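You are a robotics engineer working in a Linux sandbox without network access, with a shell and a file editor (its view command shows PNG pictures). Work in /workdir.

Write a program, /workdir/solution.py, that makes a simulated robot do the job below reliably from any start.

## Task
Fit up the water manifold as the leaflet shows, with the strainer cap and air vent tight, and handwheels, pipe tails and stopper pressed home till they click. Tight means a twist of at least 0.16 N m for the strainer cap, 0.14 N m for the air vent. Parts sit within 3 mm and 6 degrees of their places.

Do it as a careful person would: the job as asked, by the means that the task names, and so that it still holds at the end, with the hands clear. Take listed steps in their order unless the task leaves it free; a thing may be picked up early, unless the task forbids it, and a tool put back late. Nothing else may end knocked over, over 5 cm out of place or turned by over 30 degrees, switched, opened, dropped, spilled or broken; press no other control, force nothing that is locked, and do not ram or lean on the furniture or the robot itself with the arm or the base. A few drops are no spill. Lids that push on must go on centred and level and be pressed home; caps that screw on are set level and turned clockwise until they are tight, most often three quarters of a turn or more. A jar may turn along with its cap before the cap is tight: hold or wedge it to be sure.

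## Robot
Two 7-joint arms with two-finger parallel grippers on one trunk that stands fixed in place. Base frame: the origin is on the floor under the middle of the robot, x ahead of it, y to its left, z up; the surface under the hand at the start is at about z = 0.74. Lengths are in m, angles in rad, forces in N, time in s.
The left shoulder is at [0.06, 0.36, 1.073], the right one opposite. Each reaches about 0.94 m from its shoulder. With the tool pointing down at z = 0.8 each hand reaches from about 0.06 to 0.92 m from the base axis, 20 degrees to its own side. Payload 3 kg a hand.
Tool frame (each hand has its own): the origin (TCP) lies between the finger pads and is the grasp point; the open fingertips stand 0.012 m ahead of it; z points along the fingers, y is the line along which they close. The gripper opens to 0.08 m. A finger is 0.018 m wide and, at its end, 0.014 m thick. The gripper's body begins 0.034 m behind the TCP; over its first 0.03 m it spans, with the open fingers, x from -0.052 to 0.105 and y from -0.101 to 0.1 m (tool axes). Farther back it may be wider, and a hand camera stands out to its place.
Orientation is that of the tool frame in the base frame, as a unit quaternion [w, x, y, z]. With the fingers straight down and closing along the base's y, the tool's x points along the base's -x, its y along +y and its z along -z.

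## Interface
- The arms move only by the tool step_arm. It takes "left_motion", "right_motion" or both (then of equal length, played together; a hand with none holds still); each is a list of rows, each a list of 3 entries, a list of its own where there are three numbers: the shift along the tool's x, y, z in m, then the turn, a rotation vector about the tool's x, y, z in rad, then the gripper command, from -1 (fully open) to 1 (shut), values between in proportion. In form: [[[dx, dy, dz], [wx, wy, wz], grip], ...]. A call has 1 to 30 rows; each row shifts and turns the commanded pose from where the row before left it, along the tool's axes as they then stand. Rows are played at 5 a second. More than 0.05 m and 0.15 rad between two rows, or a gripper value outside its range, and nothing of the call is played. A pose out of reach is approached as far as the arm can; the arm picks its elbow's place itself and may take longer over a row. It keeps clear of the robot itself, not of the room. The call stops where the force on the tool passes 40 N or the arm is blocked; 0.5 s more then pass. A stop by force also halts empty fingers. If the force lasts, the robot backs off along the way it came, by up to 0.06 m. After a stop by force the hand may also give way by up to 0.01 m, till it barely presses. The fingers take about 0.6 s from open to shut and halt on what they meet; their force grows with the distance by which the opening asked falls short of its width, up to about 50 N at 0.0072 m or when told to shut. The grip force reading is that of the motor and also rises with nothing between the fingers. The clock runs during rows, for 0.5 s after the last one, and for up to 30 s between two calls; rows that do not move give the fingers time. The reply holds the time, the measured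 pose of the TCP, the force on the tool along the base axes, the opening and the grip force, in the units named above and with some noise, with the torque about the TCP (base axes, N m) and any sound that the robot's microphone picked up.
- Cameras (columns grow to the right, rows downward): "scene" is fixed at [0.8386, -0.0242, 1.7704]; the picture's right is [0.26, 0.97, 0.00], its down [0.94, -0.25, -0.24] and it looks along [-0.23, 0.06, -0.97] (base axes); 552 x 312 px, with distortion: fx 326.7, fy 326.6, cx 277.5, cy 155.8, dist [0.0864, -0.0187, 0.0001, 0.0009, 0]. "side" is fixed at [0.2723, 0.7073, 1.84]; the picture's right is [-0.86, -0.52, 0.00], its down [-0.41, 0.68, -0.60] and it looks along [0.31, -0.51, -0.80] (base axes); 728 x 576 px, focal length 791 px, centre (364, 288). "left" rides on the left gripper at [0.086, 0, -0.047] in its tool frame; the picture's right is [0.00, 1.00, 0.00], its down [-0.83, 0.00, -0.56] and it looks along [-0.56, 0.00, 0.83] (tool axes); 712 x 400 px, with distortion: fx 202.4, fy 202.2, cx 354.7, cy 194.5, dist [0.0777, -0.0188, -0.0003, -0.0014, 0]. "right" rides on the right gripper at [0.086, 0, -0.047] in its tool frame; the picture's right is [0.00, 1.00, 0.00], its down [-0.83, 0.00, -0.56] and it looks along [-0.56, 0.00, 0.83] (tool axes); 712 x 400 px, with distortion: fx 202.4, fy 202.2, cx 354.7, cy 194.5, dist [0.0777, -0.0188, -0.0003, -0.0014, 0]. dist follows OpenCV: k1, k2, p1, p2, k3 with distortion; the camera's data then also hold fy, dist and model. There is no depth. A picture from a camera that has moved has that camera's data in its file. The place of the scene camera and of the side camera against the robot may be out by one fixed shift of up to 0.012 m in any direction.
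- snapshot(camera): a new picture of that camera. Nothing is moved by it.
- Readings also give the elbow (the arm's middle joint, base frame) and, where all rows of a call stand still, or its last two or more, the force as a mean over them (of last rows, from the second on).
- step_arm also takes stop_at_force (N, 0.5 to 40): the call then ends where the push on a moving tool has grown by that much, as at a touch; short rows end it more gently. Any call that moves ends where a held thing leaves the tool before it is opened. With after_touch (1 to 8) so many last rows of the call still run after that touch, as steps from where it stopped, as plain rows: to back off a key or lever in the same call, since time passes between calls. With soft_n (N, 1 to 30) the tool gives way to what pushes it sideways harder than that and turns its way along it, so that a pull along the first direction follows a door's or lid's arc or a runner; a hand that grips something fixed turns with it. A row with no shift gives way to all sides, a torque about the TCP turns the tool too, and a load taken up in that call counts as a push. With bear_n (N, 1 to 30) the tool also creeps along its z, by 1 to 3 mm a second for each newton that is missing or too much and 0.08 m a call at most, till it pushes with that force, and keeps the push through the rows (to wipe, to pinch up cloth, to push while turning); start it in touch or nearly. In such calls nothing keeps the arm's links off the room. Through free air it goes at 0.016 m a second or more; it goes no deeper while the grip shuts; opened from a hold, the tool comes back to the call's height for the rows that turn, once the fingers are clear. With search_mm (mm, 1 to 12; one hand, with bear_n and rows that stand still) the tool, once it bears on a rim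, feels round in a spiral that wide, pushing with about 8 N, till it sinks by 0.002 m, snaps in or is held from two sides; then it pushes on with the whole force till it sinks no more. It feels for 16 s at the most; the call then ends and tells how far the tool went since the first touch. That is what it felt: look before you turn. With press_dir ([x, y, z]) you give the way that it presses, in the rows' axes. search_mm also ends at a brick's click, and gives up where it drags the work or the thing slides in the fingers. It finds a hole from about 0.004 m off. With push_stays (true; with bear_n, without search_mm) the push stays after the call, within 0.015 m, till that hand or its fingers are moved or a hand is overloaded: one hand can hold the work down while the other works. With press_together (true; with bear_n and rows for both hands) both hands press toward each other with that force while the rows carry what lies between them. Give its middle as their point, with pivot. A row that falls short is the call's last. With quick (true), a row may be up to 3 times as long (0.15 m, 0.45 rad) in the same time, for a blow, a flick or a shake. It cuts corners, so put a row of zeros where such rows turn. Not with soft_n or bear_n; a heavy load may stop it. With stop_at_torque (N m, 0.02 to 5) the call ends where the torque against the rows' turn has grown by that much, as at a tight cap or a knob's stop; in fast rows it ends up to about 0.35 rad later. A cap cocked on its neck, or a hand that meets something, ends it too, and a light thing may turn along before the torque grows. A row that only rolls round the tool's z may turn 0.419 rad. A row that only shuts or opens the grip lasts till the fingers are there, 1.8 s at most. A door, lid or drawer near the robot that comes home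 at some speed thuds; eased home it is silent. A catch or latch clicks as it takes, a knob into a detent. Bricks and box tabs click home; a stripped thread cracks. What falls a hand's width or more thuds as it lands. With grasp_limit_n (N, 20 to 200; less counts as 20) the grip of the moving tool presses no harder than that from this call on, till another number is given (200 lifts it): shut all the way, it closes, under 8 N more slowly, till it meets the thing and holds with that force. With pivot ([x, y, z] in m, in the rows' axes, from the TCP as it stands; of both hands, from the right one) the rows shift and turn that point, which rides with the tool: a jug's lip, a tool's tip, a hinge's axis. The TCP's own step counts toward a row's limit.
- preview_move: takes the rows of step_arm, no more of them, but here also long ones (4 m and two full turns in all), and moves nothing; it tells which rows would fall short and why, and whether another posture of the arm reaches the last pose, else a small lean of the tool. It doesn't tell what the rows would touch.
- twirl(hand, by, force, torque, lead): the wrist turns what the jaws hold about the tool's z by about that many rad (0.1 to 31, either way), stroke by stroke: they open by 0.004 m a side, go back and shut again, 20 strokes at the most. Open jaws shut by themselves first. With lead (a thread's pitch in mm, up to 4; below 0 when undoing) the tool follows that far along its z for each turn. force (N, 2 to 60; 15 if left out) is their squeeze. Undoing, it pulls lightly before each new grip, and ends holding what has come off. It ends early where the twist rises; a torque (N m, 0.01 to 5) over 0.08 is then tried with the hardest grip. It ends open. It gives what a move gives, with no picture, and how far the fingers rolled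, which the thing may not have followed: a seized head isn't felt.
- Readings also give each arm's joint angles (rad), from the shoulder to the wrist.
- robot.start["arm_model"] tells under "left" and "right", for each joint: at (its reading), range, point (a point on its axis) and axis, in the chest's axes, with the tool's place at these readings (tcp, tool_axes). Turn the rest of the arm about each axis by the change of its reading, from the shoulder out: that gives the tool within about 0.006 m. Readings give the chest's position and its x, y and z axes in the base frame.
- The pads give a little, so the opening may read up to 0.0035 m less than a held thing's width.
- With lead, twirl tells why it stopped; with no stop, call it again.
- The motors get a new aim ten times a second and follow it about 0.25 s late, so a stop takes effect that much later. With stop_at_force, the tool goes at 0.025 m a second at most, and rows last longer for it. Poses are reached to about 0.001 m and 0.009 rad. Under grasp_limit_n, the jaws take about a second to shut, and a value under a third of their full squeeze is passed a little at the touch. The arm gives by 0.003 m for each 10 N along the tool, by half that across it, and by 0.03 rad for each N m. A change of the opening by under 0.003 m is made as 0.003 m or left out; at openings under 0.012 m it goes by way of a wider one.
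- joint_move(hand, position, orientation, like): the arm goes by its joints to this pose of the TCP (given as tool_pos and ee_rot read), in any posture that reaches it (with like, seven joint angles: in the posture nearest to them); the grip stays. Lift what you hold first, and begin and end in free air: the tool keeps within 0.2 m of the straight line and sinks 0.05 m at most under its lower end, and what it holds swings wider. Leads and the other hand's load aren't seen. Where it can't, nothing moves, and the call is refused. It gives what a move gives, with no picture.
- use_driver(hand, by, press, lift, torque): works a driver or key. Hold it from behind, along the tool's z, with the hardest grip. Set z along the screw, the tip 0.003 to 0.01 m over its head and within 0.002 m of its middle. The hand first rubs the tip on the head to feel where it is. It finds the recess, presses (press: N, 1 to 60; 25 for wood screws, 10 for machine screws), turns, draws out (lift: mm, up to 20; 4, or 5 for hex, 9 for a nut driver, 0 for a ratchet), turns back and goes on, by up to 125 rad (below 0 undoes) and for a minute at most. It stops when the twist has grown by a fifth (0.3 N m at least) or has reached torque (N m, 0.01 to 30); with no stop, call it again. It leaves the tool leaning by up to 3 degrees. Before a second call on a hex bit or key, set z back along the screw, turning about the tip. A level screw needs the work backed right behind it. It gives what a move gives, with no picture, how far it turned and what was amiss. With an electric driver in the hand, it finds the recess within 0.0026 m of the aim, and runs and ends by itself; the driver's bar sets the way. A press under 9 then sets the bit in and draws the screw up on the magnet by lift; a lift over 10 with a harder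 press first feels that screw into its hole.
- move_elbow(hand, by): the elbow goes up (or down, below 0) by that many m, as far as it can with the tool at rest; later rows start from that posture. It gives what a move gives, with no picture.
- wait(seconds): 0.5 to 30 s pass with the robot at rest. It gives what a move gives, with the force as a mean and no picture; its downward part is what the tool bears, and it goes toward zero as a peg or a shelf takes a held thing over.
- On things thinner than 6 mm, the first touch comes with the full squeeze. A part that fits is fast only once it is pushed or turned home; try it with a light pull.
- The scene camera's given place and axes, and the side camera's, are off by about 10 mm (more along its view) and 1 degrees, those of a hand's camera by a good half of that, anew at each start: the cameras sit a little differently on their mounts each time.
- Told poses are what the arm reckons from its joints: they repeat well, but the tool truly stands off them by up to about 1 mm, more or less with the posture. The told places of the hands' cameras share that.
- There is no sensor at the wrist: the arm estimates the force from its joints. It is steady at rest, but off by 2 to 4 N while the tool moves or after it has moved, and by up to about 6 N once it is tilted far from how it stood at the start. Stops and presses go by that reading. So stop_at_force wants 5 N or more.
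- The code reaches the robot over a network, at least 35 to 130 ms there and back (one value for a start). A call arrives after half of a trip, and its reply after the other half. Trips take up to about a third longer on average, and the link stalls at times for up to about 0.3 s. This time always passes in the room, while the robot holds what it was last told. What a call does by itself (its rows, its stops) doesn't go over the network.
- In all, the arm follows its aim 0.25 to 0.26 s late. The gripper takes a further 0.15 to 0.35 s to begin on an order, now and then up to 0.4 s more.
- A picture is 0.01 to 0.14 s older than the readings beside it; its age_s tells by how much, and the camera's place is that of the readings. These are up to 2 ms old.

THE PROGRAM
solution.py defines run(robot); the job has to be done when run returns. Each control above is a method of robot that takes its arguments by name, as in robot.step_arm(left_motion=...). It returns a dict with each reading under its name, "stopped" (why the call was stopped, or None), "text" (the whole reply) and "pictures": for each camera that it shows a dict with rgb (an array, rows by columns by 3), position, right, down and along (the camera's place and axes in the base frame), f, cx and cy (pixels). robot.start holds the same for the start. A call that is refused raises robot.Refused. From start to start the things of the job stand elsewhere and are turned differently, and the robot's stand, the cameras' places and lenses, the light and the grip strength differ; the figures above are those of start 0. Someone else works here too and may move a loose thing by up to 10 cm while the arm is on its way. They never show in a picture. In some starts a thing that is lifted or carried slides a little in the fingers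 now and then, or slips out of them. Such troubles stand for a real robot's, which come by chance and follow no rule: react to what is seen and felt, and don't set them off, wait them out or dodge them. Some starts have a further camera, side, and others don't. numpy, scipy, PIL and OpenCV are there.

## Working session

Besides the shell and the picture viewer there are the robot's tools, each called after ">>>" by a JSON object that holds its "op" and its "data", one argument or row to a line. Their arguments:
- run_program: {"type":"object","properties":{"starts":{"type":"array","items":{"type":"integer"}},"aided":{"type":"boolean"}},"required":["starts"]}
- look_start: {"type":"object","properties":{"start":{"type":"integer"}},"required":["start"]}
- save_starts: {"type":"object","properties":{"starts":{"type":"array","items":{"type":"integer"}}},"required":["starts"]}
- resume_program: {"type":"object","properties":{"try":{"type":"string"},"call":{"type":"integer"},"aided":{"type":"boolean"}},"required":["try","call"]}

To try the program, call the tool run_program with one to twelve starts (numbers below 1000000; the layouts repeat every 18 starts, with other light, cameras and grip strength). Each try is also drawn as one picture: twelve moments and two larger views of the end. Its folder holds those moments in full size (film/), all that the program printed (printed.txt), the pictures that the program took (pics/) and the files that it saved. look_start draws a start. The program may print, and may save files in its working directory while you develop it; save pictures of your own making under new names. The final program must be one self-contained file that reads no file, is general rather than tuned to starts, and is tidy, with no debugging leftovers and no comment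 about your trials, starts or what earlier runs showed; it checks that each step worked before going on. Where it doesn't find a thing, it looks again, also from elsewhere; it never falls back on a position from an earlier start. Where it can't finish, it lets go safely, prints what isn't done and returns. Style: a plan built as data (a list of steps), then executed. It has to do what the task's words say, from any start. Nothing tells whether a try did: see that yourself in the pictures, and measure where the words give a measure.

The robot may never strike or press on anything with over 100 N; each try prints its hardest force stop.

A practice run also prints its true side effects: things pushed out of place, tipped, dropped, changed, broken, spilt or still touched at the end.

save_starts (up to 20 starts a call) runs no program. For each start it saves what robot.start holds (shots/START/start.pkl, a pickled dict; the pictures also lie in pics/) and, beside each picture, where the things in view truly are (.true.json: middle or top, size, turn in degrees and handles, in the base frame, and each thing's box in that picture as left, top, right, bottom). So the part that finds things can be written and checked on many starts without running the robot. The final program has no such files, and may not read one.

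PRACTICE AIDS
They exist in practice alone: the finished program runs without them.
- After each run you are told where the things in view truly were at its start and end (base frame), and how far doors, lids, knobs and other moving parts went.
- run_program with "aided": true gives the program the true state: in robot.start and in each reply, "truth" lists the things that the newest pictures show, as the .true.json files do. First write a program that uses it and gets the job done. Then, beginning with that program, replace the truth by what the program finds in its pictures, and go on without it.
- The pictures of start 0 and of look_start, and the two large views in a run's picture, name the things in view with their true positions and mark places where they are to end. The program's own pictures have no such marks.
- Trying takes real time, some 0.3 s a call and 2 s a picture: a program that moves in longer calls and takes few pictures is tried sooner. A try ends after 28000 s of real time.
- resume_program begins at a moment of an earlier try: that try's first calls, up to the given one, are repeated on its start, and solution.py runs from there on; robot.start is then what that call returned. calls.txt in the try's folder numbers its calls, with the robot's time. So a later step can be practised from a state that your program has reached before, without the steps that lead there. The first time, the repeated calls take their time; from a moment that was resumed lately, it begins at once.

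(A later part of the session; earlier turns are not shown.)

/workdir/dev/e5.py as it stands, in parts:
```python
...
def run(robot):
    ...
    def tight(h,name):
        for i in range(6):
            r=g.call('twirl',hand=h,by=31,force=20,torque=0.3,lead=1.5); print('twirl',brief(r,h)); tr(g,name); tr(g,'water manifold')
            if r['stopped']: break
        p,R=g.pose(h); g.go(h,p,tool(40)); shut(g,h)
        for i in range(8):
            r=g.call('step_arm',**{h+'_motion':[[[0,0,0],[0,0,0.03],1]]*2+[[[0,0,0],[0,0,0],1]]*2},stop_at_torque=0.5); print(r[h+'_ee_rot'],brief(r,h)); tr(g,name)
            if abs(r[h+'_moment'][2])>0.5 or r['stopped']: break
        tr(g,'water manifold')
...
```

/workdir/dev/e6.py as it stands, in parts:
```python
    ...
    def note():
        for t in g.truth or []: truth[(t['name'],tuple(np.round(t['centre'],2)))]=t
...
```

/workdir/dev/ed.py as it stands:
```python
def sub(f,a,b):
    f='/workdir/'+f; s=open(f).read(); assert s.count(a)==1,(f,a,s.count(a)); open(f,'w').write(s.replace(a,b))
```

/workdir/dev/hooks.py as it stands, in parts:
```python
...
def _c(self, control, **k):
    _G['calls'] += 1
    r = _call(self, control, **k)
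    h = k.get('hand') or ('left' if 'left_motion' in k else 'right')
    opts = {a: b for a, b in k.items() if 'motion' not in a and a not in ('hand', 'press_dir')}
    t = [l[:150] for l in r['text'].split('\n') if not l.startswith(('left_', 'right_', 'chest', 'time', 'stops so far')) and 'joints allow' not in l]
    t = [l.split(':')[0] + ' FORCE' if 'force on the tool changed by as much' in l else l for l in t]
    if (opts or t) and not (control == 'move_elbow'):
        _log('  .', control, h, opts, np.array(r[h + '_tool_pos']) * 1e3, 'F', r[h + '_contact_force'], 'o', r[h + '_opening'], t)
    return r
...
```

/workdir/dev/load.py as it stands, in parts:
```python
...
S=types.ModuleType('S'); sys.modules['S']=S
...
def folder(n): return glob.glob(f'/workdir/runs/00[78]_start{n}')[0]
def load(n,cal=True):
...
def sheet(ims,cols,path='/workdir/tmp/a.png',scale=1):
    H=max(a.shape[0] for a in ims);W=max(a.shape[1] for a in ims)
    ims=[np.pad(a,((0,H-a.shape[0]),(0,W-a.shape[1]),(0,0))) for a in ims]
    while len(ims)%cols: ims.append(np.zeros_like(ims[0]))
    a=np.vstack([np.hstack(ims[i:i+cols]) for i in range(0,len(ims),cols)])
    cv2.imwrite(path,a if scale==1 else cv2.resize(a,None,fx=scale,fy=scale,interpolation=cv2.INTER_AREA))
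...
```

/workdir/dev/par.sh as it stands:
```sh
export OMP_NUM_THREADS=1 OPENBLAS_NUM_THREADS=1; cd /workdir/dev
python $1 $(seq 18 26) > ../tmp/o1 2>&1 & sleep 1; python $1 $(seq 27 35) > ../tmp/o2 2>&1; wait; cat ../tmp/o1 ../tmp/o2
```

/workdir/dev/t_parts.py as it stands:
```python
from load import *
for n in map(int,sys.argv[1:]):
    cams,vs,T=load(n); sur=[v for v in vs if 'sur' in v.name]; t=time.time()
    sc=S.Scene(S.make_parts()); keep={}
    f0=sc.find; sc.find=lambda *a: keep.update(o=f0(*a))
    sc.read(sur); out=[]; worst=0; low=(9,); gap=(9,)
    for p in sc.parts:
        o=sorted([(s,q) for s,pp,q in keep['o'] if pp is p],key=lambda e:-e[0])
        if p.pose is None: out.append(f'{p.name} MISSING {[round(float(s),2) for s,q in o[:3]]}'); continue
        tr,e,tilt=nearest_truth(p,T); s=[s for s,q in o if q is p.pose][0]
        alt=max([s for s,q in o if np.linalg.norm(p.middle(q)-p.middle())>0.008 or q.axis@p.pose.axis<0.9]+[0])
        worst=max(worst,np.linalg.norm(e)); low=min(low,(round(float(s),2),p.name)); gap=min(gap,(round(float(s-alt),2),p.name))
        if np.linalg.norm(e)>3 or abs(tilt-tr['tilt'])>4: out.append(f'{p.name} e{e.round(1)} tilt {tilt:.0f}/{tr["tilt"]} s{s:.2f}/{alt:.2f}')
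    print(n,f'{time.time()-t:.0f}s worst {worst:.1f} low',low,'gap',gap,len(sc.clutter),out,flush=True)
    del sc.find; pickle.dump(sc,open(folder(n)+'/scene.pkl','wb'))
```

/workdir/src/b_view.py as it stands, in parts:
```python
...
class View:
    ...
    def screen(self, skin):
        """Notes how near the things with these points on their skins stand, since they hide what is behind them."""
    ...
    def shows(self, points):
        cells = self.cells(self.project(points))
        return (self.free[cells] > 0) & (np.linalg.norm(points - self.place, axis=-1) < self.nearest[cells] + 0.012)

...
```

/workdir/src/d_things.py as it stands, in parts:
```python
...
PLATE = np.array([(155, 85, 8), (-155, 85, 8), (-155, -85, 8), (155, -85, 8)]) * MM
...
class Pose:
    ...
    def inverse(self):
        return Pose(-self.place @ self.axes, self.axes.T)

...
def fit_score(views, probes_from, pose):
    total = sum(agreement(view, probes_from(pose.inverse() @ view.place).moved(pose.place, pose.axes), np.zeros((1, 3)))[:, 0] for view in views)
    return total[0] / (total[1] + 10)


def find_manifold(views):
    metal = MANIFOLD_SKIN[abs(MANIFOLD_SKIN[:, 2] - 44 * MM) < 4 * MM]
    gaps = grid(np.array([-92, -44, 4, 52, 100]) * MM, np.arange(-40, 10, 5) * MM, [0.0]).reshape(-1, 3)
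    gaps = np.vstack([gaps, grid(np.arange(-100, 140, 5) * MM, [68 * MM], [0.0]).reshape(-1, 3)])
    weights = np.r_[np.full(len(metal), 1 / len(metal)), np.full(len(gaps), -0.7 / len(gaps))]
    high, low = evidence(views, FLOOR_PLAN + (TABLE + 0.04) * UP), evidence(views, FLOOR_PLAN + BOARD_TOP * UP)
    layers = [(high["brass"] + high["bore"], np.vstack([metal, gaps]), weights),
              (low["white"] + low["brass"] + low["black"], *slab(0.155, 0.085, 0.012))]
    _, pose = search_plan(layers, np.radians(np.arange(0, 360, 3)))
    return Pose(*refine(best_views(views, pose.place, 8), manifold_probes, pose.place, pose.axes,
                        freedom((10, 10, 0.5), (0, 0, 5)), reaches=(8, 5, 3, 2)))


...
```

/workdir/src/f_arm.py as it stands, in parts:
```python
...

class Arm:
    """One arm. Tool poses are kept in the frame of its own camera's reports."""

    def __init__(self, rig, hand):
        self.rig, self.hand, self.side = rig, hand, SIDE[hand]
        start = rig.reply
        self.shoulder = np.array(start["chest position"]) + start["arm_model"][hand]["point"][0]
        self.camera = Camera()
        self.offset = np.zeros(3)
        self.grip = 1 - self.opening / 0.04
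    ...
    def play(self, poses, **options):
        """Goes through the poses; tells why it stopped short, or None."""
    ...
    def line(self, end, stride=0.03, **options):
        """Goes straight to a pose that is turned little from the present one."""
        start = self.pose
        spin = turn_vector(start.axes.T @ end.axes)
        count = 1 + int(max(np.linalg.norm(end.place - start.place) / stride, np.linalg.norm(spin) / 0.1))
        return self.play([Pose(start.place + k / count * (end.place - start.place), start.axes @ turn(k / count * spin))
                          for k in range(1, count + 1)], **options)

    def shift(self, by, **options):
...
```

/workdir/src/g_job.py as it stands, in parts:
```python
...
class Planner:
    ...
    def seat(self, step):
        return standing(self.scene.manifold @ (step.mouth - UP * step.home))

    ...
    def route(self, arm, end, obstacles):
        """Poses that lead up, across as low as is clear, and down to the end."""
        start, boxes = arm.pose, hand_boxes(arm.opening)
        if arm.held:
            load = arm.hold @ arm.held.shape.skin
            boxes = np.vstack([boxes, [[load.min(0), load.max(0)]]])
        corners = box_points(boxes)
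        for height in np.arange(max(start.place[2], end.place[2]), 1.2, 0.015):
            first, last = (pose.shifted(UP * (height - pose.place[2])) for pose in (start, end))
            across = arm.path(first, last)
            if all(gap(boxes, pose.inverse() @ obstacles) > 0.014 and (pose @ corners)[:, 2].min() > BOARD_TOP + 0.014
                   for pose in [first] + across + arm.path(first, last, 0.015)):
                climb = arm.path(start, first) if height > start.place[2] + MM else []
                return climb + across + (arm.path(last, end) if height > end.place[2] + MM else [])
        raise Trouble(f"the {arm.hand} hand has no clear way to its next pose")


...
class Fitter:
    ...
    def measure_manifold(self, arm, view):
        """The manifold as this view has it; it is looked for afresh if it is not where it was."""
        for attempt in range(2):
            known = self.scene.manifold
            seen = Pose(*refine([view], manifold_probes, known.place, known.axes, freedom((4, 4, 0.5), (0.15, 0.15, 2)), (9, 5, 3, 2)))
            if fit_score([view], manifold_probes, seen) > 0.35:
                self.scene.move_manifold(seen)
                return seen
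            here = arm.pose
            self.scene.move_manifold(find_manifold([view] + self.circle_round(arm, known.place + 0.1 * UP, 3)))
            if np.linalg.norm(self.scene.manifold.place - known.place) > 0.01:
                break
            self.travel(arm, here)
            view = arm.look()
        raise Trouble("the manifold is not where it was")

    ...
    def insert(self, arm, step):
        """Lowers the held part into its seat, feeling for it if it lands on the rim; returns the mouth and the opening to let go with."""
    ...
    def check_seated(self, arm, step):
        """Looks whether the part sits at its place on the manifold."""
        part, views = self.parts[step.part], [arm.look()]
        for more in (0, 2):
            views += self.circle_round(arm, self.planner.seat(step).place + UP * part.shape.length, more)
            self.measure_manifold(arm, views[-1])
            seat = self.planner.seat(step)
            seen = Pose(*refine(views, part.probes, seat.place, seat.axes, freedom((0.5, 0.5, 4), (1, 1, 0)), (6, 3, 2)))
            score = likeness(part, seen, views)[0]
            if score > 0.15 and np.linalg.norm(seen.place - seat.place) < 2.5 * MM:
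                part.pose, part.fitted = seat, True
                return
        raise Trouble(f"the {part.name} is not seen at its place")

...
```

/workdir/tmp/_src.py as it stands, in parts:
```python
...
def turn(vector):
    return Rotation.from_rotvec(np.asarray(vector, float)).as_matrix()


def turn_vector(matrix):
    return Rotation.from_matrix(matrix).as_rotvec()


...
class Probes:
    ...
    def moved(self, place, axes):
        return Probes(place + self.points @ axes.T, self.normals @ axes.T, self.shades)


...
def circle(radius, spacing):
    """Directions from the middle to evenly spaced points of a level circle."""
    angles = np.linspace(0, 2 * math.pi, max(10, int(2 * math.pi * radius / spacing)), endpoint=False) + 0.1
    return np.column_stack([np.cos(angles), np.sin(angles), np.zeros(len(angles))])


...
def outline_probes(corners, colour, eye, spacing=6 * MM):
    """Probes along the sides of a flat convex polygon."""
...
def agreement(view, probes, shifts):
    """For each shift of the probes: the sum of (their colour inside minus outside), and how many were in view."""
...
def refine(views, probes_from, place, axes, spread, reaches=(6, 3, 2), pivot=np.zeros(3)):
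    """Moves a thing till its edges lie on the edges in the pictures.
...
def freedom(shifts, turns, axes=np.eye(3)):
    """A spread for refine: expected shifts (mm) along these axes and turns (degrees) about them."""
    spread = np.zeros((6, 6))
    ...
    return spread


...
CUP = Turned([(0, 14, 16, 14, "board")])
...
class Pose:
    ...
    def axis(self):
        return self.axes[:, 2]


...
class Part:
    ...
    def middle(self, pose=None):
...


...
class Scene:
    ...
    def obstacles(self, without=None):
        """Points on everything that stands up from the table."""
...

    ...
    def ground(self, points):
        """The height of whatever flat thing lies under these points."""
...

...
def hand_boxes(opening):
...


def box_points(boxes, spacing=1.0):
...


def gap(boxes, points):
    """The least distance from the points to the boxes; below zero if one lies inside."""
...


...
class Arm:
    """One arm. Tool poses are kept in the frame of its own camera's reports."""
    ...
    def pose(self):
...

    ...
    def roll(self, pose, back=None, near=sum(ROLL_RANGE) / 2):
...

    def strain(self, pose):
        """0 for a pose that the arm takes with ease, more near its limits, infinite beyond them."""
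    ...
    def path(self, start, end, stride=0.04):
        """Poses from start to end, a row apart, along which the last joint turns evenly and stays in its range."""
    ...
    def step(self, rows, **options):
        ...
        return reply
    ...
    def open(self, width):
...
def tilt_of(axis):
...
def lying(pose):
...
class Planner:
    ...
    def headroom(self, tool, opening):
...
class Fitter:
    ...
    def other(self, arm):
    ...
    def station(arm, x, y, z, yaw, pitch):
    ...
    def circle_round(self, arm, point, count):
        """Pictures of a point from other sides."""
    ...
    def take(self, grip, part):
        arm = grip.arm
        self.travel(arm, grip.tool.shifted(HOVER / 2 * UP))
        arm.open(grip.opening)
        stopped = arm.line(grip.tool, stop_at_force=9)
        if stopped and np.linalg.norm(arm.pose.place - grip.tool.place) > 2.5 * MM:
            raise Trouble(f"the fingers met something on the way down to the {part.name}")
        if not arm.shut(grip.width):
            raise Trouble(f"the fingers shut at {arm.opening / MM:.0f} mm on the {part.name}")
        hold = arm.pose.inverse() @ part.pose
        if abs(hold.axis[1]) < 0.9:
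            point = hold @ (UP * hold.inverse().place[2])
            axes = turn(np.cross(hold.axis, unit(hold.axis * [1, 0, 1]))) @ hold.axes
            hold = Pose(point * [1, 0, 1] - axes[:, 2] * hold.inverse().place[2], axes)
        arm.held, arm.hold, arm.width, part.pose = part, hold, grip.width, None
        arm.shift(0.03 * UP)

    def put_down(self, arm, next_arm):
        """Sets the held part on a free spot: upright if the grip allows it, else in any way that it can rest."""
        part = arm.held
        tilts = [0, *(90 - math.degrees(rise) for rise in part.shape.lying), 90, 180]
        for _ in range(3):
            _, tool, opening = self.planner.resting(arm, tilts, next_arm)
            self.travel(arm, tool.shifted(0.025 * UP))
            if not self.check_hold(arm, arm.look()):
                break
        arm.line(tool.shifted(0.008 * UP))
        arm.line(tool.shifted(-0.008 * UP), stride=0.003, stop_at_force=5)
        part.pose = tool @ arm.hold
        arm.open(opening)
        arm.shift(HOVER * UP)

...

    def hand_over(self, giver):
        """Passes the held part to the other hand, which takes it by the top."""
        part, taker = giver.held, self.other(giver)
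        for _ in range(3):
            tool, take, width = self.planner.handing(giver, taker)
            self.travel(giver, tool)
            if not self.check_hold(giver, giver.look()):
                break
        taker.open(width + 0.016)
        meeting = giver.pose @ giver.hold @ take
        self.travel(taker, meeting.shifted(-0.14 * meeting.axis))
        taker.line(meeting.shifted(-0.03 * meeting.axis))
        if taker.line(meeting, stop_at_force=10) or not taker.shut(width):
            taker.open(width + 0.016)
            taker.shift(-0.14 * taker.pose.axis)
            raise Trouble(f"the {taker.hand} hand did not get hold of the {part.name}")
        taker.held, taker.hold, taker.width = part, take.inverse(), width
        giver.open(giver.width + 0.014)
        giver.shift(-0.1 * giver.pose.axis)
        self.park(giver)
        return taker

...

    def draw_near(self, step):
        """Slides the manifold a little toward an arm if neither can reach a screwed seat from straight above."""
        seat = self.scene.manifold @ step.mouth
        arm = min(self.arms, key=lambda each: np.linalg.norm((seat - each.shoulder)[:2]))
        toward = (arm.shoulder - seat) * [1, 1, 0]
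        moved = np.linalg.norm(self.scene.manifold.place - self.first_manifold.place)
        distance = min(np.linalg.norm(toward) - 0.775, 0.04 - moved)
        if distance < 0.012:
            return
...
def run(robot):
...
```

View /workdir/start0/pics/000_side.png

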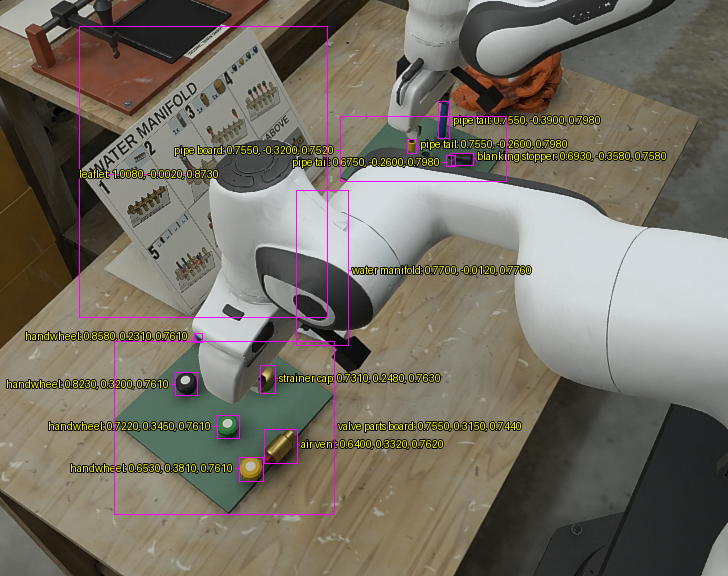

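```bash
cd /workdir && cat > tmp/p1.py <<'EOF'
import sys; sys.path.insert(0,'/workdir/dev')
from ed import sub
sub('src/d_things.py','''def find_manifold(views):''','''def manifold_fits(view, pose):
    """Whether the view bears this pose out, on every side of the plate that it shows."""
    edge = outline_probes(PLATE, "neutral", pose.inverse() @ view.place)
    sides = [edge[sign * edge.points[:, k] > PLATE[0, k] - MM].moved(pose.place, pose.axes) for k in (0, 1) for sign in (1, -1)]
    found, sought = np.hstack([agreement(view, side, np.zeros((1, 3))) for side in sides])
    return fit_score([view], manifold_probes, pose) > 0.55 and min((found + 3) / (sought + 5)) > 0.33


def find_manifold(views):''')
sub('src/g_job.py','''            seen = Pose(*refine([view], manifold_probes, known.place, known.axes, freedom((4, 4, 0.5), (0.15, 0.15, 2)), (9, 5, 3, 2)))
            if fit_score([view], manifold_probes, seen) > 0.35:''','''            view.screen(np.vstack([self.scene.obstacles()] + ([arm.pose @ arm.hold @ arm.held.shape.skin] if arm.held else [])))
            seen = Pose(*refine([view], manifold_probes, known.place, known.axes, freedom((4, 4, 0.5), (0.15, 0.15, 2)), (9, 5, 3, 2)))
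            if manifold_fits(view, seen):''')
sub('src/g_job.py','''            seat = self.planner.seat(step)
            seen = Pose(''','''            seat = self.planner.seat(step)
            for view in views:
                view.screen(self.scene.obstacles(part))
            seen = Pose(''')
EOF
python tmp/p1.py && time bash dev/par.sh t_parts.py
```

```text
18 13s worst 2.1 low (0.74, 'stopper') gap (0.24, 'strainer cap') 660 []
19 13s worst 1.9 low (0.66, 'stopper') gap (0.2, 'strainer cap') 903 []
20 13s worst 1.8 low (0.73, 'stopper') gap (0.23, 'strainer cap') 691 []
21 12s worst 1.5 low (0.64, 'strainer') gap (0.21, 'strainer cap') 539 []
22 12s worst 4.5 low (0.57, 'stopper') gap (0.17, 'stopper') 695 ['blue pipe tail e[ 0.4 -4.5 -0.4] tilt 6/0 s0.86/0.38']
23 13s worst 1.8 low (0.73, 'stopper') gap (0.15, 'stopper') 694 []
24 13s worst 1.4 low (0.61, 'strainer') gap (0.2, 'blue handwheel') 748 []
25 14s worst 1.4 low (0.53, 'stopper') gap (0.17, 'stopper') 791 []
26 12s worst 4.8 low (0.55, 'stopper') gap (0.08, 'stopper') 665 ['stopper e[-0.7 -0.1  1.1] tilt 87/81 s0.55/0.47', 'blue pipe tail e[-0.3 -4.8 -0.2] tilt 5/0 s0.86/0.42']
27 13s worst 1.8 low (0.61, 'stopper') gap (0.21, 'stopper') 587 []
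28 14s worst 2.7 low (0.62, 'stopper') gap (0.14, 'stopper') 883 []
29 12s worst 1.8 low (0.56, 'stopper') gap (0.19, 'air vent') 688 []
30 13s worst 1.4 low (0.7, 'stopper') gap (0.14, 'blue handwheel') 808 []
31 14s worst 1.4 low (0.59, 'stopper') gap (0.16, 'stopper') 693 []
32 12s worst 2.6 low (0.65, 'stopper') gap (0.14, 'yellow handwheel') 809 []
33 13s worst 2.7 low (0.59, 'stopper') gap (0.16, 'stopper') 736 []
34 15s worst 1.5 low (0.75, 'stopper') gap (0.1, 'yellow handwheel') 596 []
35 12s worst 2.1 low (0.62, 'stopper') gap (0.13, 'yellow handwheel') 643 []
real	2m0.533s
user	3m51.777s
sys	0m0.902s
```

```bash
cd /workdir && cat > dev/dry.py <<'EOF'
"""Dry run: a perfect robot, no vision. Prints the plan's course and any clash."""
from load import *
import math, traceback
from scipy.spatial.transform import Rotation
MM=S.MM
start0=pickle.load(open(glob.glob('/workdir/shots/*/start.pkl')[0],'rb'))
V=os.environ.get('V')
class Fake:
    class Refused(Exception): pass
    def __init__(s,n):
        s.start=dict(start0); s.state=dict(s.start); s.notes=[]; s.rows=0; s.looks=0; s.f=None; s.clash={}
    def put(s,h,p):
        x,y,z,w=Rotation.from_matrix(p.axes).as_quat(); s.state[h+'_tool_pos']=p.place; s.state[h+'_ee_rot']=[w,x,y,z]
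    def reply(s,**k): return dict(s.state,stopped=None,text='',**{})|k
    def check(s,arm,p):
        sc=s.f.scene; boxes=S.hand_boxes(arm.opening); cur=s.cur
        obst=sc.obstacles(arm.held)
        g=S.gap(boxes,p.inverse()@obst)
        if g<-1.0*MM: s.clash[cur,'hand']=min(s.clash.get((cur,'hand'),0),round(g*1e3,1))
        o=s.f.other(arm); g=S.gap(boxes,p.inverse()@(o.pose@S.box_points(S.hand_boxes(o.opening),0.006)))
        if g<1*MM: s.clash[cur,'arms']=min(s.clash.get((cur,'arms'),1),round(g*1e3,1))
        if arm.strain(p)==math.inf: s.clash[cur,'reach']=s.clash.get((cur,'reach'),0)+1
        if s.f.planner.headroom(p,arm.opening)<-9*MM: s.clash[cur,'ground']=1
    def step_arm(s,left_motion=None,right_motion=None,**k):
        h='left' if left_motion else 'right'; arm=s.f.arms[h=='right']; p=arm.pose; text=''; stopped=None
        for sh,sp,g in left_motion or right_motion:
            assert np.linalg.norm(sh)<=0.05 and (np.linalg.norm(sp)<=0.15 or np.linalg.norm(sp[:2])<1e-6 and abs(sp[2])<=0.419),(sh,sp)
            q=p@S.Pose(np.array(sh),S.turn(sp)); s.rows+=1
            if 'stop_at_force' in k and arm.held and np.linalg.norm(sh)>0:
                part=q@arm.hold; seat=s.f.planner.seat(s.step)
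                if np.linalg.norm((part.place-seat.place)[:2])<3*MM:
                    if part.place[2]<seat.place[2]-MM: stopped='force'; text='heard a snap'; break
                elif (part@arm.held.shape.skin)[:,2].min()<s.f.scene.ground(part.place)-MM: stopped='force'; break
            p=q
            s.state[h+'_opening']=(arm.held and arm.width) or (1-g)*0.04
            s.state[h+'_joint angles']=[0]*6+[arm.roll(p,near=s.state[h+'_joint angles'][6])]
            if np.linalg.norm(sh)+np.linalg.norm(sp)>0: s.check(arm,p)
            if 'stop_at_torque' in k: stopped='torque'; break
        s.put(h,p); return s.reply(text=text,stopped=stopped)
    def move_elbow(s,**k): return s.reply()
    def twirl(s,**k): return s.reply(stopped='torque')
def dry(n):
    R=Fake(n); F=S.Fitter; known=pickle.load(open(folder(n)+'/scene.pkl','rb'))
    def start(f):
        R.f=f; R.cur='start'
        for p,q in zip(f.scene.parts,known.parts): p.pose=q.pose
        f.scene.__dict__.update({k:v for k,v in known.__dict__.items() if k!='parts'}); f.first_manifold=f.scene.manifold
        for arm in f.arms: R.put(arm.hand,f.station(arm,*S.PARK)); R.state[arm.hand+'_joint angles']=[0]*6+[arm.roll(f.station(arm,*S.PARK))]
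        f.rig.reply=R.reply()
    def look(arm): R.looks+=1
    def shut(arm,w,*a,**k): arm.grip=1.0; R.state[arm.hand+'_opening']=w; arm.rig.reply=R.reply(); return True
    def seated(f,arm,step): f.parts[step.part].fitted=True
    def confirm(f,arm,part):
        R.looks+=1
        if S.lying(part.pose): f.circle_round(arm,part.middle(),1)
        return True
    F.start=start; S.Arm.look=look; S.Arm.shut=shut; F.confirm=confirm; F.check_hold=lambda *a:False; F.measure_manifold=lambda f,*a:f.scene.manifold
    F.check_seated=seated; F.survey=lambda f,*a:R.notes.append('SURVEY')
    if not hasattr(F,'_o'): F._o={k:getattr(F,k) for k in ('fit','take','put_down','hand_over','insert','draw_near')}
    def wrap(name,note):
        def g(f,*a):
            t=note(f,*a)
            if t: R.notes.append(t)
            R.cur=(R.step.part,name); return F._o[name](f,*a)
        setattr(F,name,g)
    def onfit(f,step): R.step=step; return '|'+''.join(w[0] for w in step.part.split())+':'
    tilt=lambda p: round(S.tilt_of(-p.axis))
    wrap('fit',onfit); wrap('take',lambda f,g,p:f"{g.arm.hand[0].upper()}{tilt(g.tool) or ''}"+(f'({g.cost:.0f})' if g.cost>4 else '')+('' if p.name==R.step.part else '*'+p.name))
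    wrap('put_down',lambda f,*a:'p'); wrap('hand_over',lambda f,*a:'h'); wrap('insert',lambda f,*a:''); wrap('draw_near',lambda f,*a:'')
    t=time.time()
    try: S.run(R)
    except Exception: traceback.print_exc()
    print(n%18,''.join(R.notes),f'rows {R.rows} looks {R.looks} {time.time()-t:.0f}s moved {np.linalg.norm(R.f.scene.manifold.place-R.f.first_manifold.place)*1e3:.0f}',R.clash or '',flush=True)
for n in map(int,sys.argv[1:]): dry(n)
EOF
ls shots | head -3; time bash dev/par.sh dry.py
```

```text
0
1
10
Fitting the stopper: there is no room to put the stopper down.
While letting go: there is no room to put the stopper down.
Fitting the stopper: the stopper is nowhere to be seen.
While letting go: there is no room to put the stopper down.
Fitting the stopper: the stopper is nowhere to be seen.
While letting go: there is no room to put the stopper down.
Not done: stopper, blue pipe tail, green pipe tail, yellow pipe tail.
0 |s:L30(4)|sc:LpR|av:L2hpL|bh:L20|gh:L10|yh:L|bh:L|s:RppSURVEY|s:SURVEYpSURVEY|s:SURVEYpSURVEY rows 780 looks 22 24s moved 0 
The manifold is fitted up.
1 |s:L|sc:L|av:LhpR|bh:LhpR|gh:L|yh:L10|bh:R10|s:RpR10pR8hpR|bpt:R|gpt:R|ypt:R1 rows 1304 looks 39 35s moved 0 {(('stopper', 'put_down'), 'hand'): np.float64(-8.1), (('stopper', 'take'), 'hand'): np.float64(-8.1), (('stopper', 'hand_over'), 'hand'): np.float64(-7.4)}
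The manifold is fitted up.
2 |s:L|sc:L|av:L1hpR|bh:R|gh:L|yh:L|bh:L|s:RpR18hpL|bpt:R|gpt:R|ypt:R1 rows 6330 looks 33 57s moved 0 {(('air vent', 'draw_near'), 'reach'): 27, (('air vent', 'take'), 'reach'): 18, (('air vent', 'hand_over'), 'reach'): 39, (('green handwheel', 'fit'), 'reach'): 18, (('green handwheel', 'take'), 'reach'): 18, (('green handwheel', 'insert'), 'reach'): 27, (('yellow handwheel', 'fit'), 'reach'): 34, (('yellow handwheel', 'take'), 'reach'): 34, (('yellow handwheel', 'insert'), 'reach'): 35, (('black handwheel', 'fit'), 'reach'): 35, (('black handwheel', 'take'), 'reach'): 36, (('black handwheel', 'insert'), 'reach'): 52, (('stopper', 'fit'), 'reach'): 68, (('stopper', 'put_down'), 'reach'): 128, (('stopper', 'take'), 'reach'): 17, (('stopper', 'hand_over'), 'reach'): 108, (('blue pipe tail', 'fit'), 'reach'): 18, (('blue pipe tail', 'take'), 'reach'): 18, (('blue pipe tail', 'insert'), 'reach'): 27, (('green pipe tail', 'fit'), 'reach'): 36, (('green pipe tail', 'take'), 'reach'): 36, (('green pipe tail', 'insert'), 'reach'): 35, (('yellow pipe tail', 'fit'), 'reach'): 36, (('yellow pipe tail', 'take'), 'reach'): 36, (('yellow pipe tail', 'insert'), 'reach'): 71}
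Fitting the stopper: the fingers cannot get at the stopper.
Fitting the stopper: the fingers cannot get at the stopper.
Fitting the stopper: the fingers cannot get at the stopper.
Not done: stopper, blue pipe tail, green pipe tail, yellow pipe tail.
3 |s:L|sc:L|av:LhpR|bh:L|gh:L|yh:L20|bh:L10|s:SURVEY|s:SURVEY|s:SURVEY rows 3725 looks 18 31s moved 0 {(('air vent', 'draw_near'), 'reach'): 27, (('air vent', 'take'), 'reach'): 18, (('air vent', 'hand_over'), 'reach'): 39, (('blue handwheel', 'fit'), 'reach'): 18, (('blue handwheel', 'take'), 'reach'): 18, (('blue handwheel', 'insert'), 'reach'): 18, (('green handwheel', 'fit'), 'reach'): 17, (('green handwheel', 'take'), 'reach'): 16, (('green handwheel', 'insert'), 'reach'): 25, (('yellow handwheel', 'fit'), 'reach'): 35, (('yellow handwheel', 'take'), 'reach'): 36, (('yellow handwheel', 'insert'), 'reach'): 45, (('black handwheel', 'fit'), 'reach'): 53, (('black handwheel', 'take'), 'reach'): 52, (('black handwheel', 'insert'), 'reach'): 78, (('stopper', 'fit'), 'reach'): 105}
Fitting the stopper: the fingers cannot get at the stopper.
Fitting the stopper: the fingers cannot get at the stopper.
Fitting the stopper: the fingers cannot get at the stopper.
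Not done: stopper, blue pipe tail, green pipe tail, yellow pipe tail.
4 |s:R|sc:R|av:L1hpR|bh:R10|gh:L10|yh:L|bh:L|s:SURVEY|s:SURVEY|s:SURVEY rows 639 looks 18 24s moved 0 
The manifold is fitted up.
5 |s:R10|sc:R|av:L4hpL|bh:R20|gh:R|yh:R10|bh:L|s:R1hpL|bpt:R4|gpt:R1|ypt:R rows 57770 looks 30 311s moved 0 {(('blue handwheel', 'insert'), 'reach'): 9, (('green handwheel', 'fit'), 'reach'): 18, (('green handwheel', 'take'), 'reach'): 18, (('green handwheel', 'insert'), 'reach'): 27, (('yellow handwheel', 'fit'), 'reach'): 36, (('yellow handwheel', 'take'), 'reach'): 36, (('yellow handwheel', 'insert'), 'reach'): 53, (('black handwheel', 'fit'), 'reach'): 69, (('stopper', 'fit'), 'reach'): 170, (('stopper', 'fit'), 'hand'): np.float64(-6.2), (('stopper', 'take'), 'reach'): 209, (('stopper', 'take'), 'hand'): np.float64(-20.1), (('stopper', 'hand_over'), 'hand'): np.float64(-20.7), (('stopper', 'hand_over'), 'reach'): 560, (('blue pipe tail', 'fit'), 'reach'): 280, (('blue pipe tail', 'take'), 'reach'): 279, (('blue pipe tail', 'insert'), 'reach'): 419, (('green pipe tail', 'fit'), 'reach'): 558, (('green pipe tail', 'take'), 'reach'): 558, (('green pipe tail', 'insert'), 'reach'): 836, (('yellow pipe tail', 'fit'), 'reach'): 1116, (('yellow pipe tail', 'take'), 'reach'): 1116, (('yellow pipe tail', 'insert'), 'reach'): 3900}
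Fitting the stopper: the fingers cannot get at the stopper.
Fitting the stopper: the fingers cannot get at the stopper.
Fitting the stopper: the fingers cannot get at the stopper.
Not done: stopper, blue pipe tail, green pipe tail, yellow pipe tail.
6 |s:L|sc:L|av:L8hpR|bh:LhpR|gh:L|yh:L10|bh:L10|s:SURVEY|s:SURVEY|s:SURVEY rows 1313 looks 21 35s moved 0 {(('blue handwheel', 'put_down'), 'reach'): 27, (('blue handwheel', 'take'), 'reach'): 18, (('blue handwheel', 'insert'), 'reach'): 27, (('green handwheel', 'fit'), 'reach'): 35}
Fitting the stopper: the fingers cannot get at the stopper.
Fitting the stopper: the fingers cannot get at the stopper.
Fitting the stopper: the fingers cannot get at the stopper.
Not done: stopper, blue pipe tail, green pipe tail, yellow pipe tail.
7 |s:L|sc:L|av:L8hpR|bh:R|gh:L|yh:L10|bh:L20|s:SURVEY|s:SURVEY|s:SURVEY rows 654 looks 20 33s moved 27 {(('air vent', 'draw_near'), 'hand'): np.float64(-2.1)}
Fitting the air vent: there is no room to put the air vent down.
While letting go: there is no room to put the air vent down.
Fitting the air vent: the air vent is nowhere to be seen.
While letting go: there is no room to put the air vent down.
Fitting the air vent: the air vent is nowhere to be seen.
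While letting go: there is no room to put the air vent down.
Not done: air vent, blue handwheel, green handwheel, yellow handwheel, black handwheel, stopper, blue pipe tail, green pipe tail, yellow pipe tail.
8 |s:L|sc:L|av:L10ppSURVEY|av:SURVEYpSURVEY|av:SURVEYpSURVEY rows 177 looks 6 8s moved 0 
Fitting the stopper: the fingers cannot get at the stopper.
Fitting the stopper: the fingers cannot get at the stopper.
Fitting the stopper: the fingers cannot get at the stopper.
Not done: stopper, blue pipe tail, green pipe tail, yellow pipe tail.
9 |s:L|sc:L|av:L10pLhpR|bh:L|gh:L|yh:L|bh:L10|s:SURVEY|s:SURVEY|s:SURVEY rows 1105 looks 21 24s moved 0 {(('black handwheel', 'fit'), 'reach'): 9, (('black handwheel', 'take'), 'reach'): 18, (('black handwheel', 'insert'), 'reach'): 27, (('stopper', 'fit'), 'reach'): 34}
Fitting the stopper: the fingers cannot get at the stopper.
Fitting the stopper: the fingers cannot get at the stopper.
Fitting the stopper: the fingers cannot get at the stopper.
Not done: stopper, blue pipe tail, green pipe tail, yellow pipe tail.
10 |s:L|sc:L|av:LpLhpR|bh:R|gh:L|yh:L10|bh:L20|s:SURVEY|s:SURVEY|s:SURVEY rows 661 looks 21 22s moved 0 
Fitting the air vent: the fingers cannot get at the air vent.
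Fitting the air vent: the fingers cannot get at the air vent.
Fitting the air vent: the fingers cannot get at the air vent.
Not done: air vent, blue handwheel, green handwheel, yellow handwheel, black handwheel, stopper, blue pipe tail, green pipe tail, yellow pipe tail.
11 |s:L|sc:L|av:SURVEY|av:SURVEY|av:SURVEY rows 126 looks 4 4s moved 0 
Fitting the stopper: the stopper could not be brought into a hand.
Fitting the stopper: the stopper could not be brought into a hand.
Fitting the stopper: the stopper could not be brought into a hand.
Not done: stopper, blue pipe tail, green pipe tail, yellow pipe tail.
12 |s:LpR|sc:LpR|av:LhpR|bh:L20pLhpR|gh:L10|yh:L10|bh:L|s:RpRpRpRpRpRpRpSURVEY|s:RpRpRpRpRpRpRpSURVEY|s:RpRpRpRpRpRpRpSURVEY rows 2236 looks 90 68s moved 0 {(('strainer cap', 'draw_near'), 'reach'): 1, (('air vent', 'draw_near'), 'reach'): 1}
The manifold is fitted up.
13 |s:L|sc:L|av:L1hpR|bh:R10|gh:L|yh:L|bh:L|s:RpRpRpRpR8hpR|bpt:R|gpt:R1|ypt:R1 rows 8153 looks 42 74s moved 0 {(('stopper', 'put_down'), 'reach'): 45, (('stopper', 'take'), 'reach'): 36, (('stopper', 'hand_over'), 'reach'): 40, (('stopper', 'insert'), 'reach'): 27, (('blue pipe tail', 'fit'), 'reach'): 35, (('blue pipe tail', 'take'), 'reach'): 36, (('blue pipe tail', 'insert'), 'reach'): 54, (('green pipe tail', 'fit'), 'reach'): 72, (('green pipe tail', 'take'), 'reach'): 72, (('green pipe tail', 'insert'), 'reach'): 106, (('yellow pipe tail', 'fit'), 'reach'): 140, (('yellow pipe tail', 'take'), 'reach'): 140, (('yellow pipe tail', 'insert'), 'reach'): 488}
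Fitting the yellow handwheel: the fingers cannot get at the yellow handwheel.
Fitting the yellow handwheel: the fingers cannot get at the yellow handwheel.
Fitting the yellow handwheel: the fingers cannot get at the yellow handwheel.
Not done: yellow handwheel, black handwheel, stopper, blue pipe tail, green pipe tail, yellow pipe tail.
14 |s:L|sc:L|av:LpLhpR|bh:L20|gh:L|yh:SURVEY|yh:SURVEY|yh:SURVEY rows 581 looks 17 15s moved 0 
The manifold is fitted up.
15 |s:L10|sc:LpR|av:L1hpR|bh:L|gh:L|yh:L|bh:L|s:R9hpL|bpt:R1|gpt:R1|ypt:R1 rows 4426 looks 32 50s moved 0 {(('stopper', 'take'), 'reach'): 9, (('stopper', 'take'), 'hand'): np.float64(-10.9), (('stopper', 'hand_over'), 'hand'): np.float64(-12.2), (('stopper', 'hand_over'), 'reach'): 36, (('blue pipe tail', 'fit'), 'reach'): 18, (('blue pipe tail', 'take'), 'reach'): 18, (('blue pipe tail', 'insert'), 'reach'): 25, (('green pipe tail', 'fit'), 'reach'): 36, (('green pipe tail', 'take'), 'reach'): 36, (('green pipe tail', 'insert'), 'reach'): 53, (('yellow pipe tail', 'fit'), 'reach'): 71, (('yellow pipe tail', 'take'), 'reach'): 72, (('yellow pipe tail', 'insert'), 'reach'): 247}
The manifold is fitted up.
16 |s:L10|sc:LpR|av:L1hpL|bh:R|gh:L|yh:L20pLhpR|bh:L|s:RpR8hpL|bpt:R1|gpt:R11|ypt:R20 rows 6849 looks 40 90s moved 0 {(('stopper', 'put_down'), 'reach'): 27, (('stopper', 'put_down'), 'hand'): np.float64(-2.2), (('stopper', 'take'), 'reach'): 18, (('stopper', 'take'), 'hand'): np.float64(-17.5), (('stopper', 'hand_over'), 'hand'): np.float64(-17.2), (('stopper', 'hand_over'), 'reach'): 39, (('blue pipe tail', 'fit'), 'reach'): 18, (('blue pipe tail', 'take'), 'reach'): 18, (('blue pipe tail', 'insert'), 'reach'): 26, (('green pipe tail', 'fit'), 'reach'): 35, (('green pipe tail', 'take'), 'reach'): 34, (('green pipe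 tail', 'insert'), 'reach'): 53, (('yellow pipe tail', 'fit'), 'reach'): 106, (('yellow pipe tail', 'take'), 'reach'): 139, (('yellow pipe tail', 'insert'), 'reach'): 487}
Fitting the strainer cap: the strainer cap could not be brought into a hand.
Fitting the strainer cap: the strainer cap could not be brought into a hand.
Fitting the strainer cap: the strainer cap could not be brought into a hand.
Not done: strainer cap, air vent, blue handwheel, green handwheel, yellow handwheel, black handwheel, stopper, blue pipe tail, green pipe tail, yellow pipe tail.
17 |s:L20|sc:LpLpLpLpLpLpLpSURVEY|sc:LpLpLpLpLpLpLpSURVEY|sc:LpLpLpLpLpLpLpSURVEY rows 705 looks 46 92s moved 40 {(('strainer cap', 'draw_near'), 'hand'): np.float64(-6.7)}
real	9m18.427s
user	16m24.845s
sys	0m4.029s
```

```bash
cd /workdir && cat > tmp/p2.py <<'EOF'
import sys; sys.path.insert(0,'/workdir/dev')
from ed import sub
sub('src/f_arm.py','''class Arm:
''','''def straight(start, end, stride=0.03):
    """Poses, a row apart, on the straight line to a pose that is turned little from the start."""
    spin = turn_vector(start.axes.T @ end.axes)
    count = 1 + int(max(np.linalg.norm(end.place - start.place) / stride, np.linalg.norm(spin) / 0.1))
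    return [Pose(start.place + share * (end.place - start.place), start.axes @ turn(share * spin)) for share in np.arange(1, count + 1) / count]


class Arm:
''')
sub('src/f_arm.py','''        """Goes straight to a pose that is turned little from the present one."""
        start = self.pose
        spin = turn_vector(start.axes.T @ end.axes)
        count = 1 + int(max(np.linalg.norm(end.place - start.place) / stride, np.linalg.norm(spin) / 0.1))
        return self.play([Pose(start.place + k / count * (end.place - start.place), start.axes @ turn(k / count * spin))
                          for k in range(1, count + 1)], **options)
''','''        return self.play(straight(self.pose, end, stride), **options)
''')
sub('src/g_job.py','''                climb = arm.path(start, first) if height > start.place[2] + MM else []
                return climb + across + (arm.path(last, end) if height > end.place[2] + MM else [])''','''                return straight(start, first) + across + straight(last, end)''')
EOF
python tmp/p2.py
cat > dev/map.py <<'EOF'
from load import *
ims=[]
COL=dict(blue=(255,80,0),green=(0,180,0),yellow=(0,220,220),black=(0,0,0),brass=(0,120,170),grey=(130,130,130))
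k=0.62
def px(p): return np.int32(np.c_[(0.56-p[:,1])*1000*k,(1.02-p[:,0])*1000*k])
for n in map(int,sys.argv[1:]):
    sc=pickle.load(open(folder(n)+'/scene.pkl','rb')); im=np.full((int(560*k),int(1120*k),3),235,np.uint8)
    for b in sc.boards: cv2.polylines(im,[px(b@(np.array([(1,1,0),(-1,1,0),(-1,-1,0),(1,-1,0)])*0.12))],True,(90,140,90))
    cv2.polylines(im,[px(sc.manifold@S.PLATE)],True,(90,90,90)); cv2.polylines(im,[px(sc.leaflet@S.LEAFLET)],True,(90,90,90))
    for u in px(sc.manifold@S.MANIFOLD_SKIN): im[u[1],u[0]]=(0,120,170)
    for u in px(sc.clutter): cv2.circle(im,tuple(map(int,u)),1,(0,80,255),-1)
    for c in sc.cups:
        for u in px(c+S.CUP.skin): im[u[1],u[0]]=(90,140,90)
    for p in sc.parts:
        for u in px(p.pose@p.shape.skin): im[u[1],u[0]]=COL[p.colour]
        if p.pose.axis[2]<-0.9: cv2.putText(im,'inv',tuple(map(int,px(p.pose.place[None])[0]+8)),0,0.4,(0,0,255))
    for s in (1,-1): cv2.circle(im,tuple(map(int,px(np.array([[0.06,0.36*s,0]]))[0])),int(790*k),(200,150,200))
    cv2.putText(im,str(n%18),(3,14),0,0.5,(0,0,255),1); ims.append(im)
sheet(ims,2)
EOF
cd dev && python map.py 18 21 22 24 25 26 27 28
```

```text
Traceback (most recent call last):
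  File "/workdir/dev/map.py", line 10, in <module>
    for u in px(sc.manifold@S.MANIFOLD_SKIN): im[u[1],u[0]]=(0,120,170)
                                              ~~^^^^^^^^^^^
IndexError: index 349 is out of bounds for axis 0 with size 347
```

View /workdir/tmp/a.png

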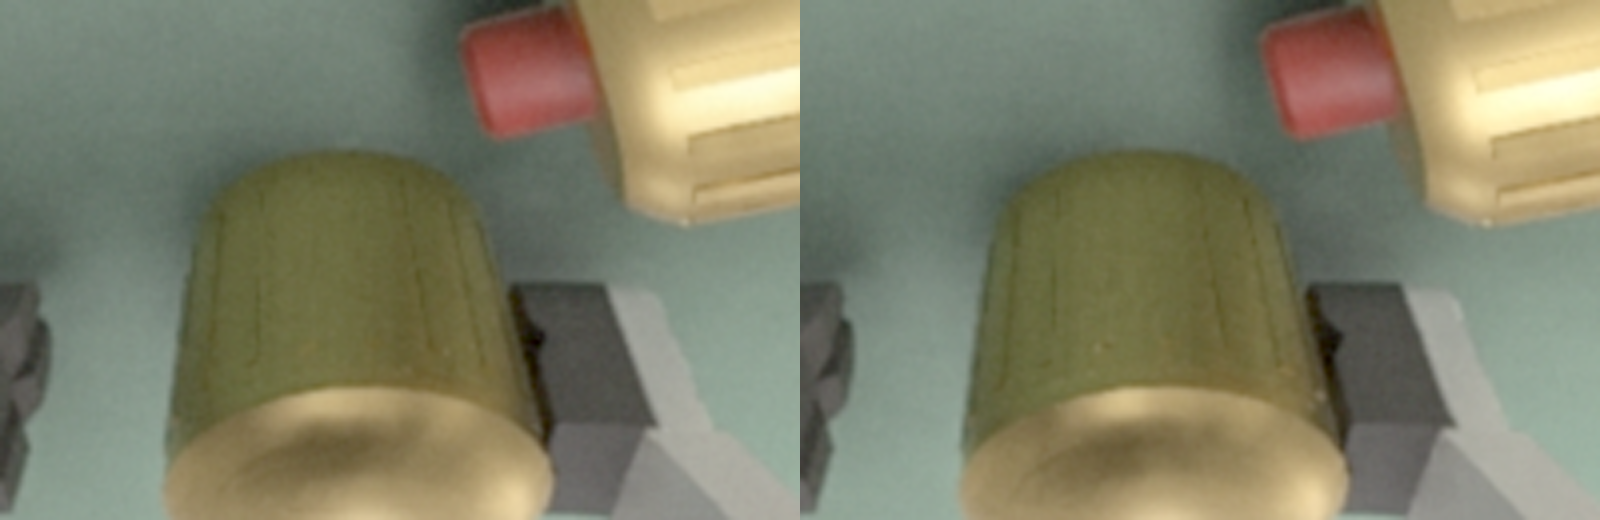

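```bash
cd /workdir/dev && sed -i 's/^def px(p): .*/def px(p): return np.clip(np.int32(np.c_[(0.56-p[:,1])*1000*k,(0.97-p[:,0])*1000*k]),0,[int(1120*k)-1,int(560*k)-1])/' map.py && python map.py 18 21 22 24 25 26 27 28
```

```text
(no output)
```

View /workdir/tmp/a.png

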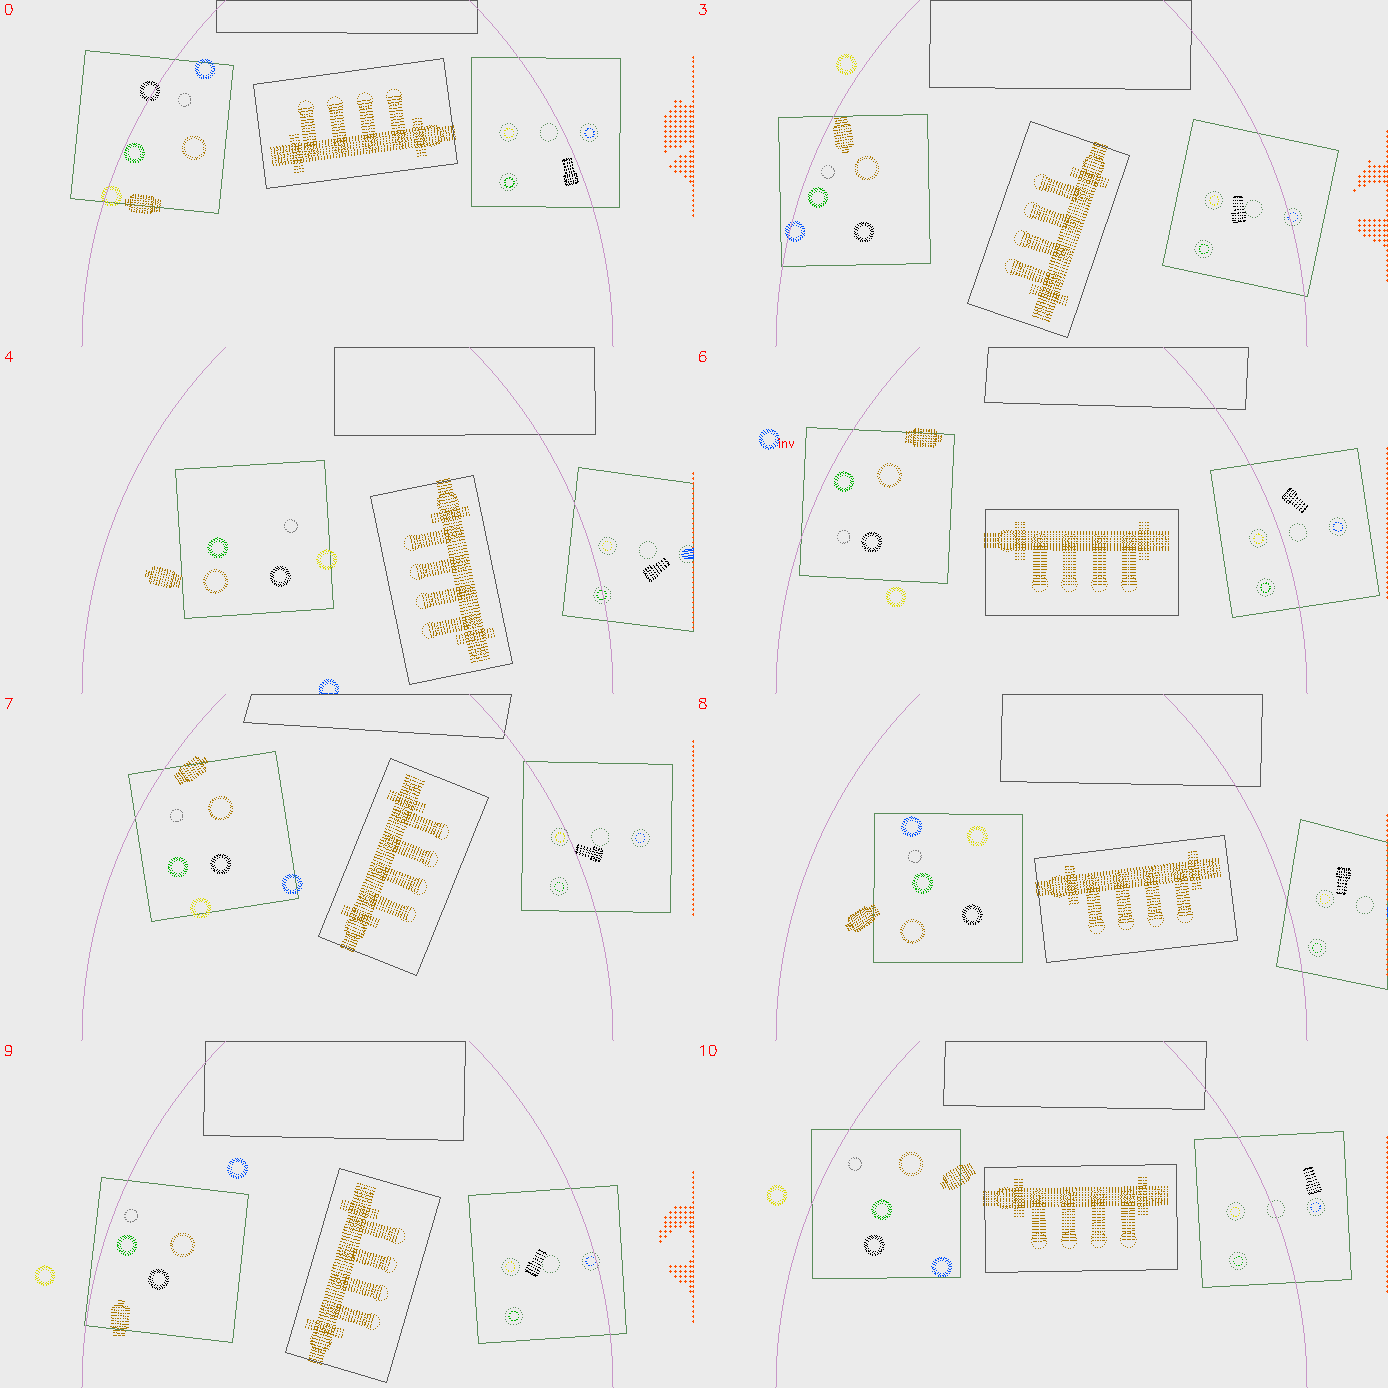

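```bash
cd /workdir/dev && python map.py 29 30 31 32 34 35
```

```text
(no output)
```

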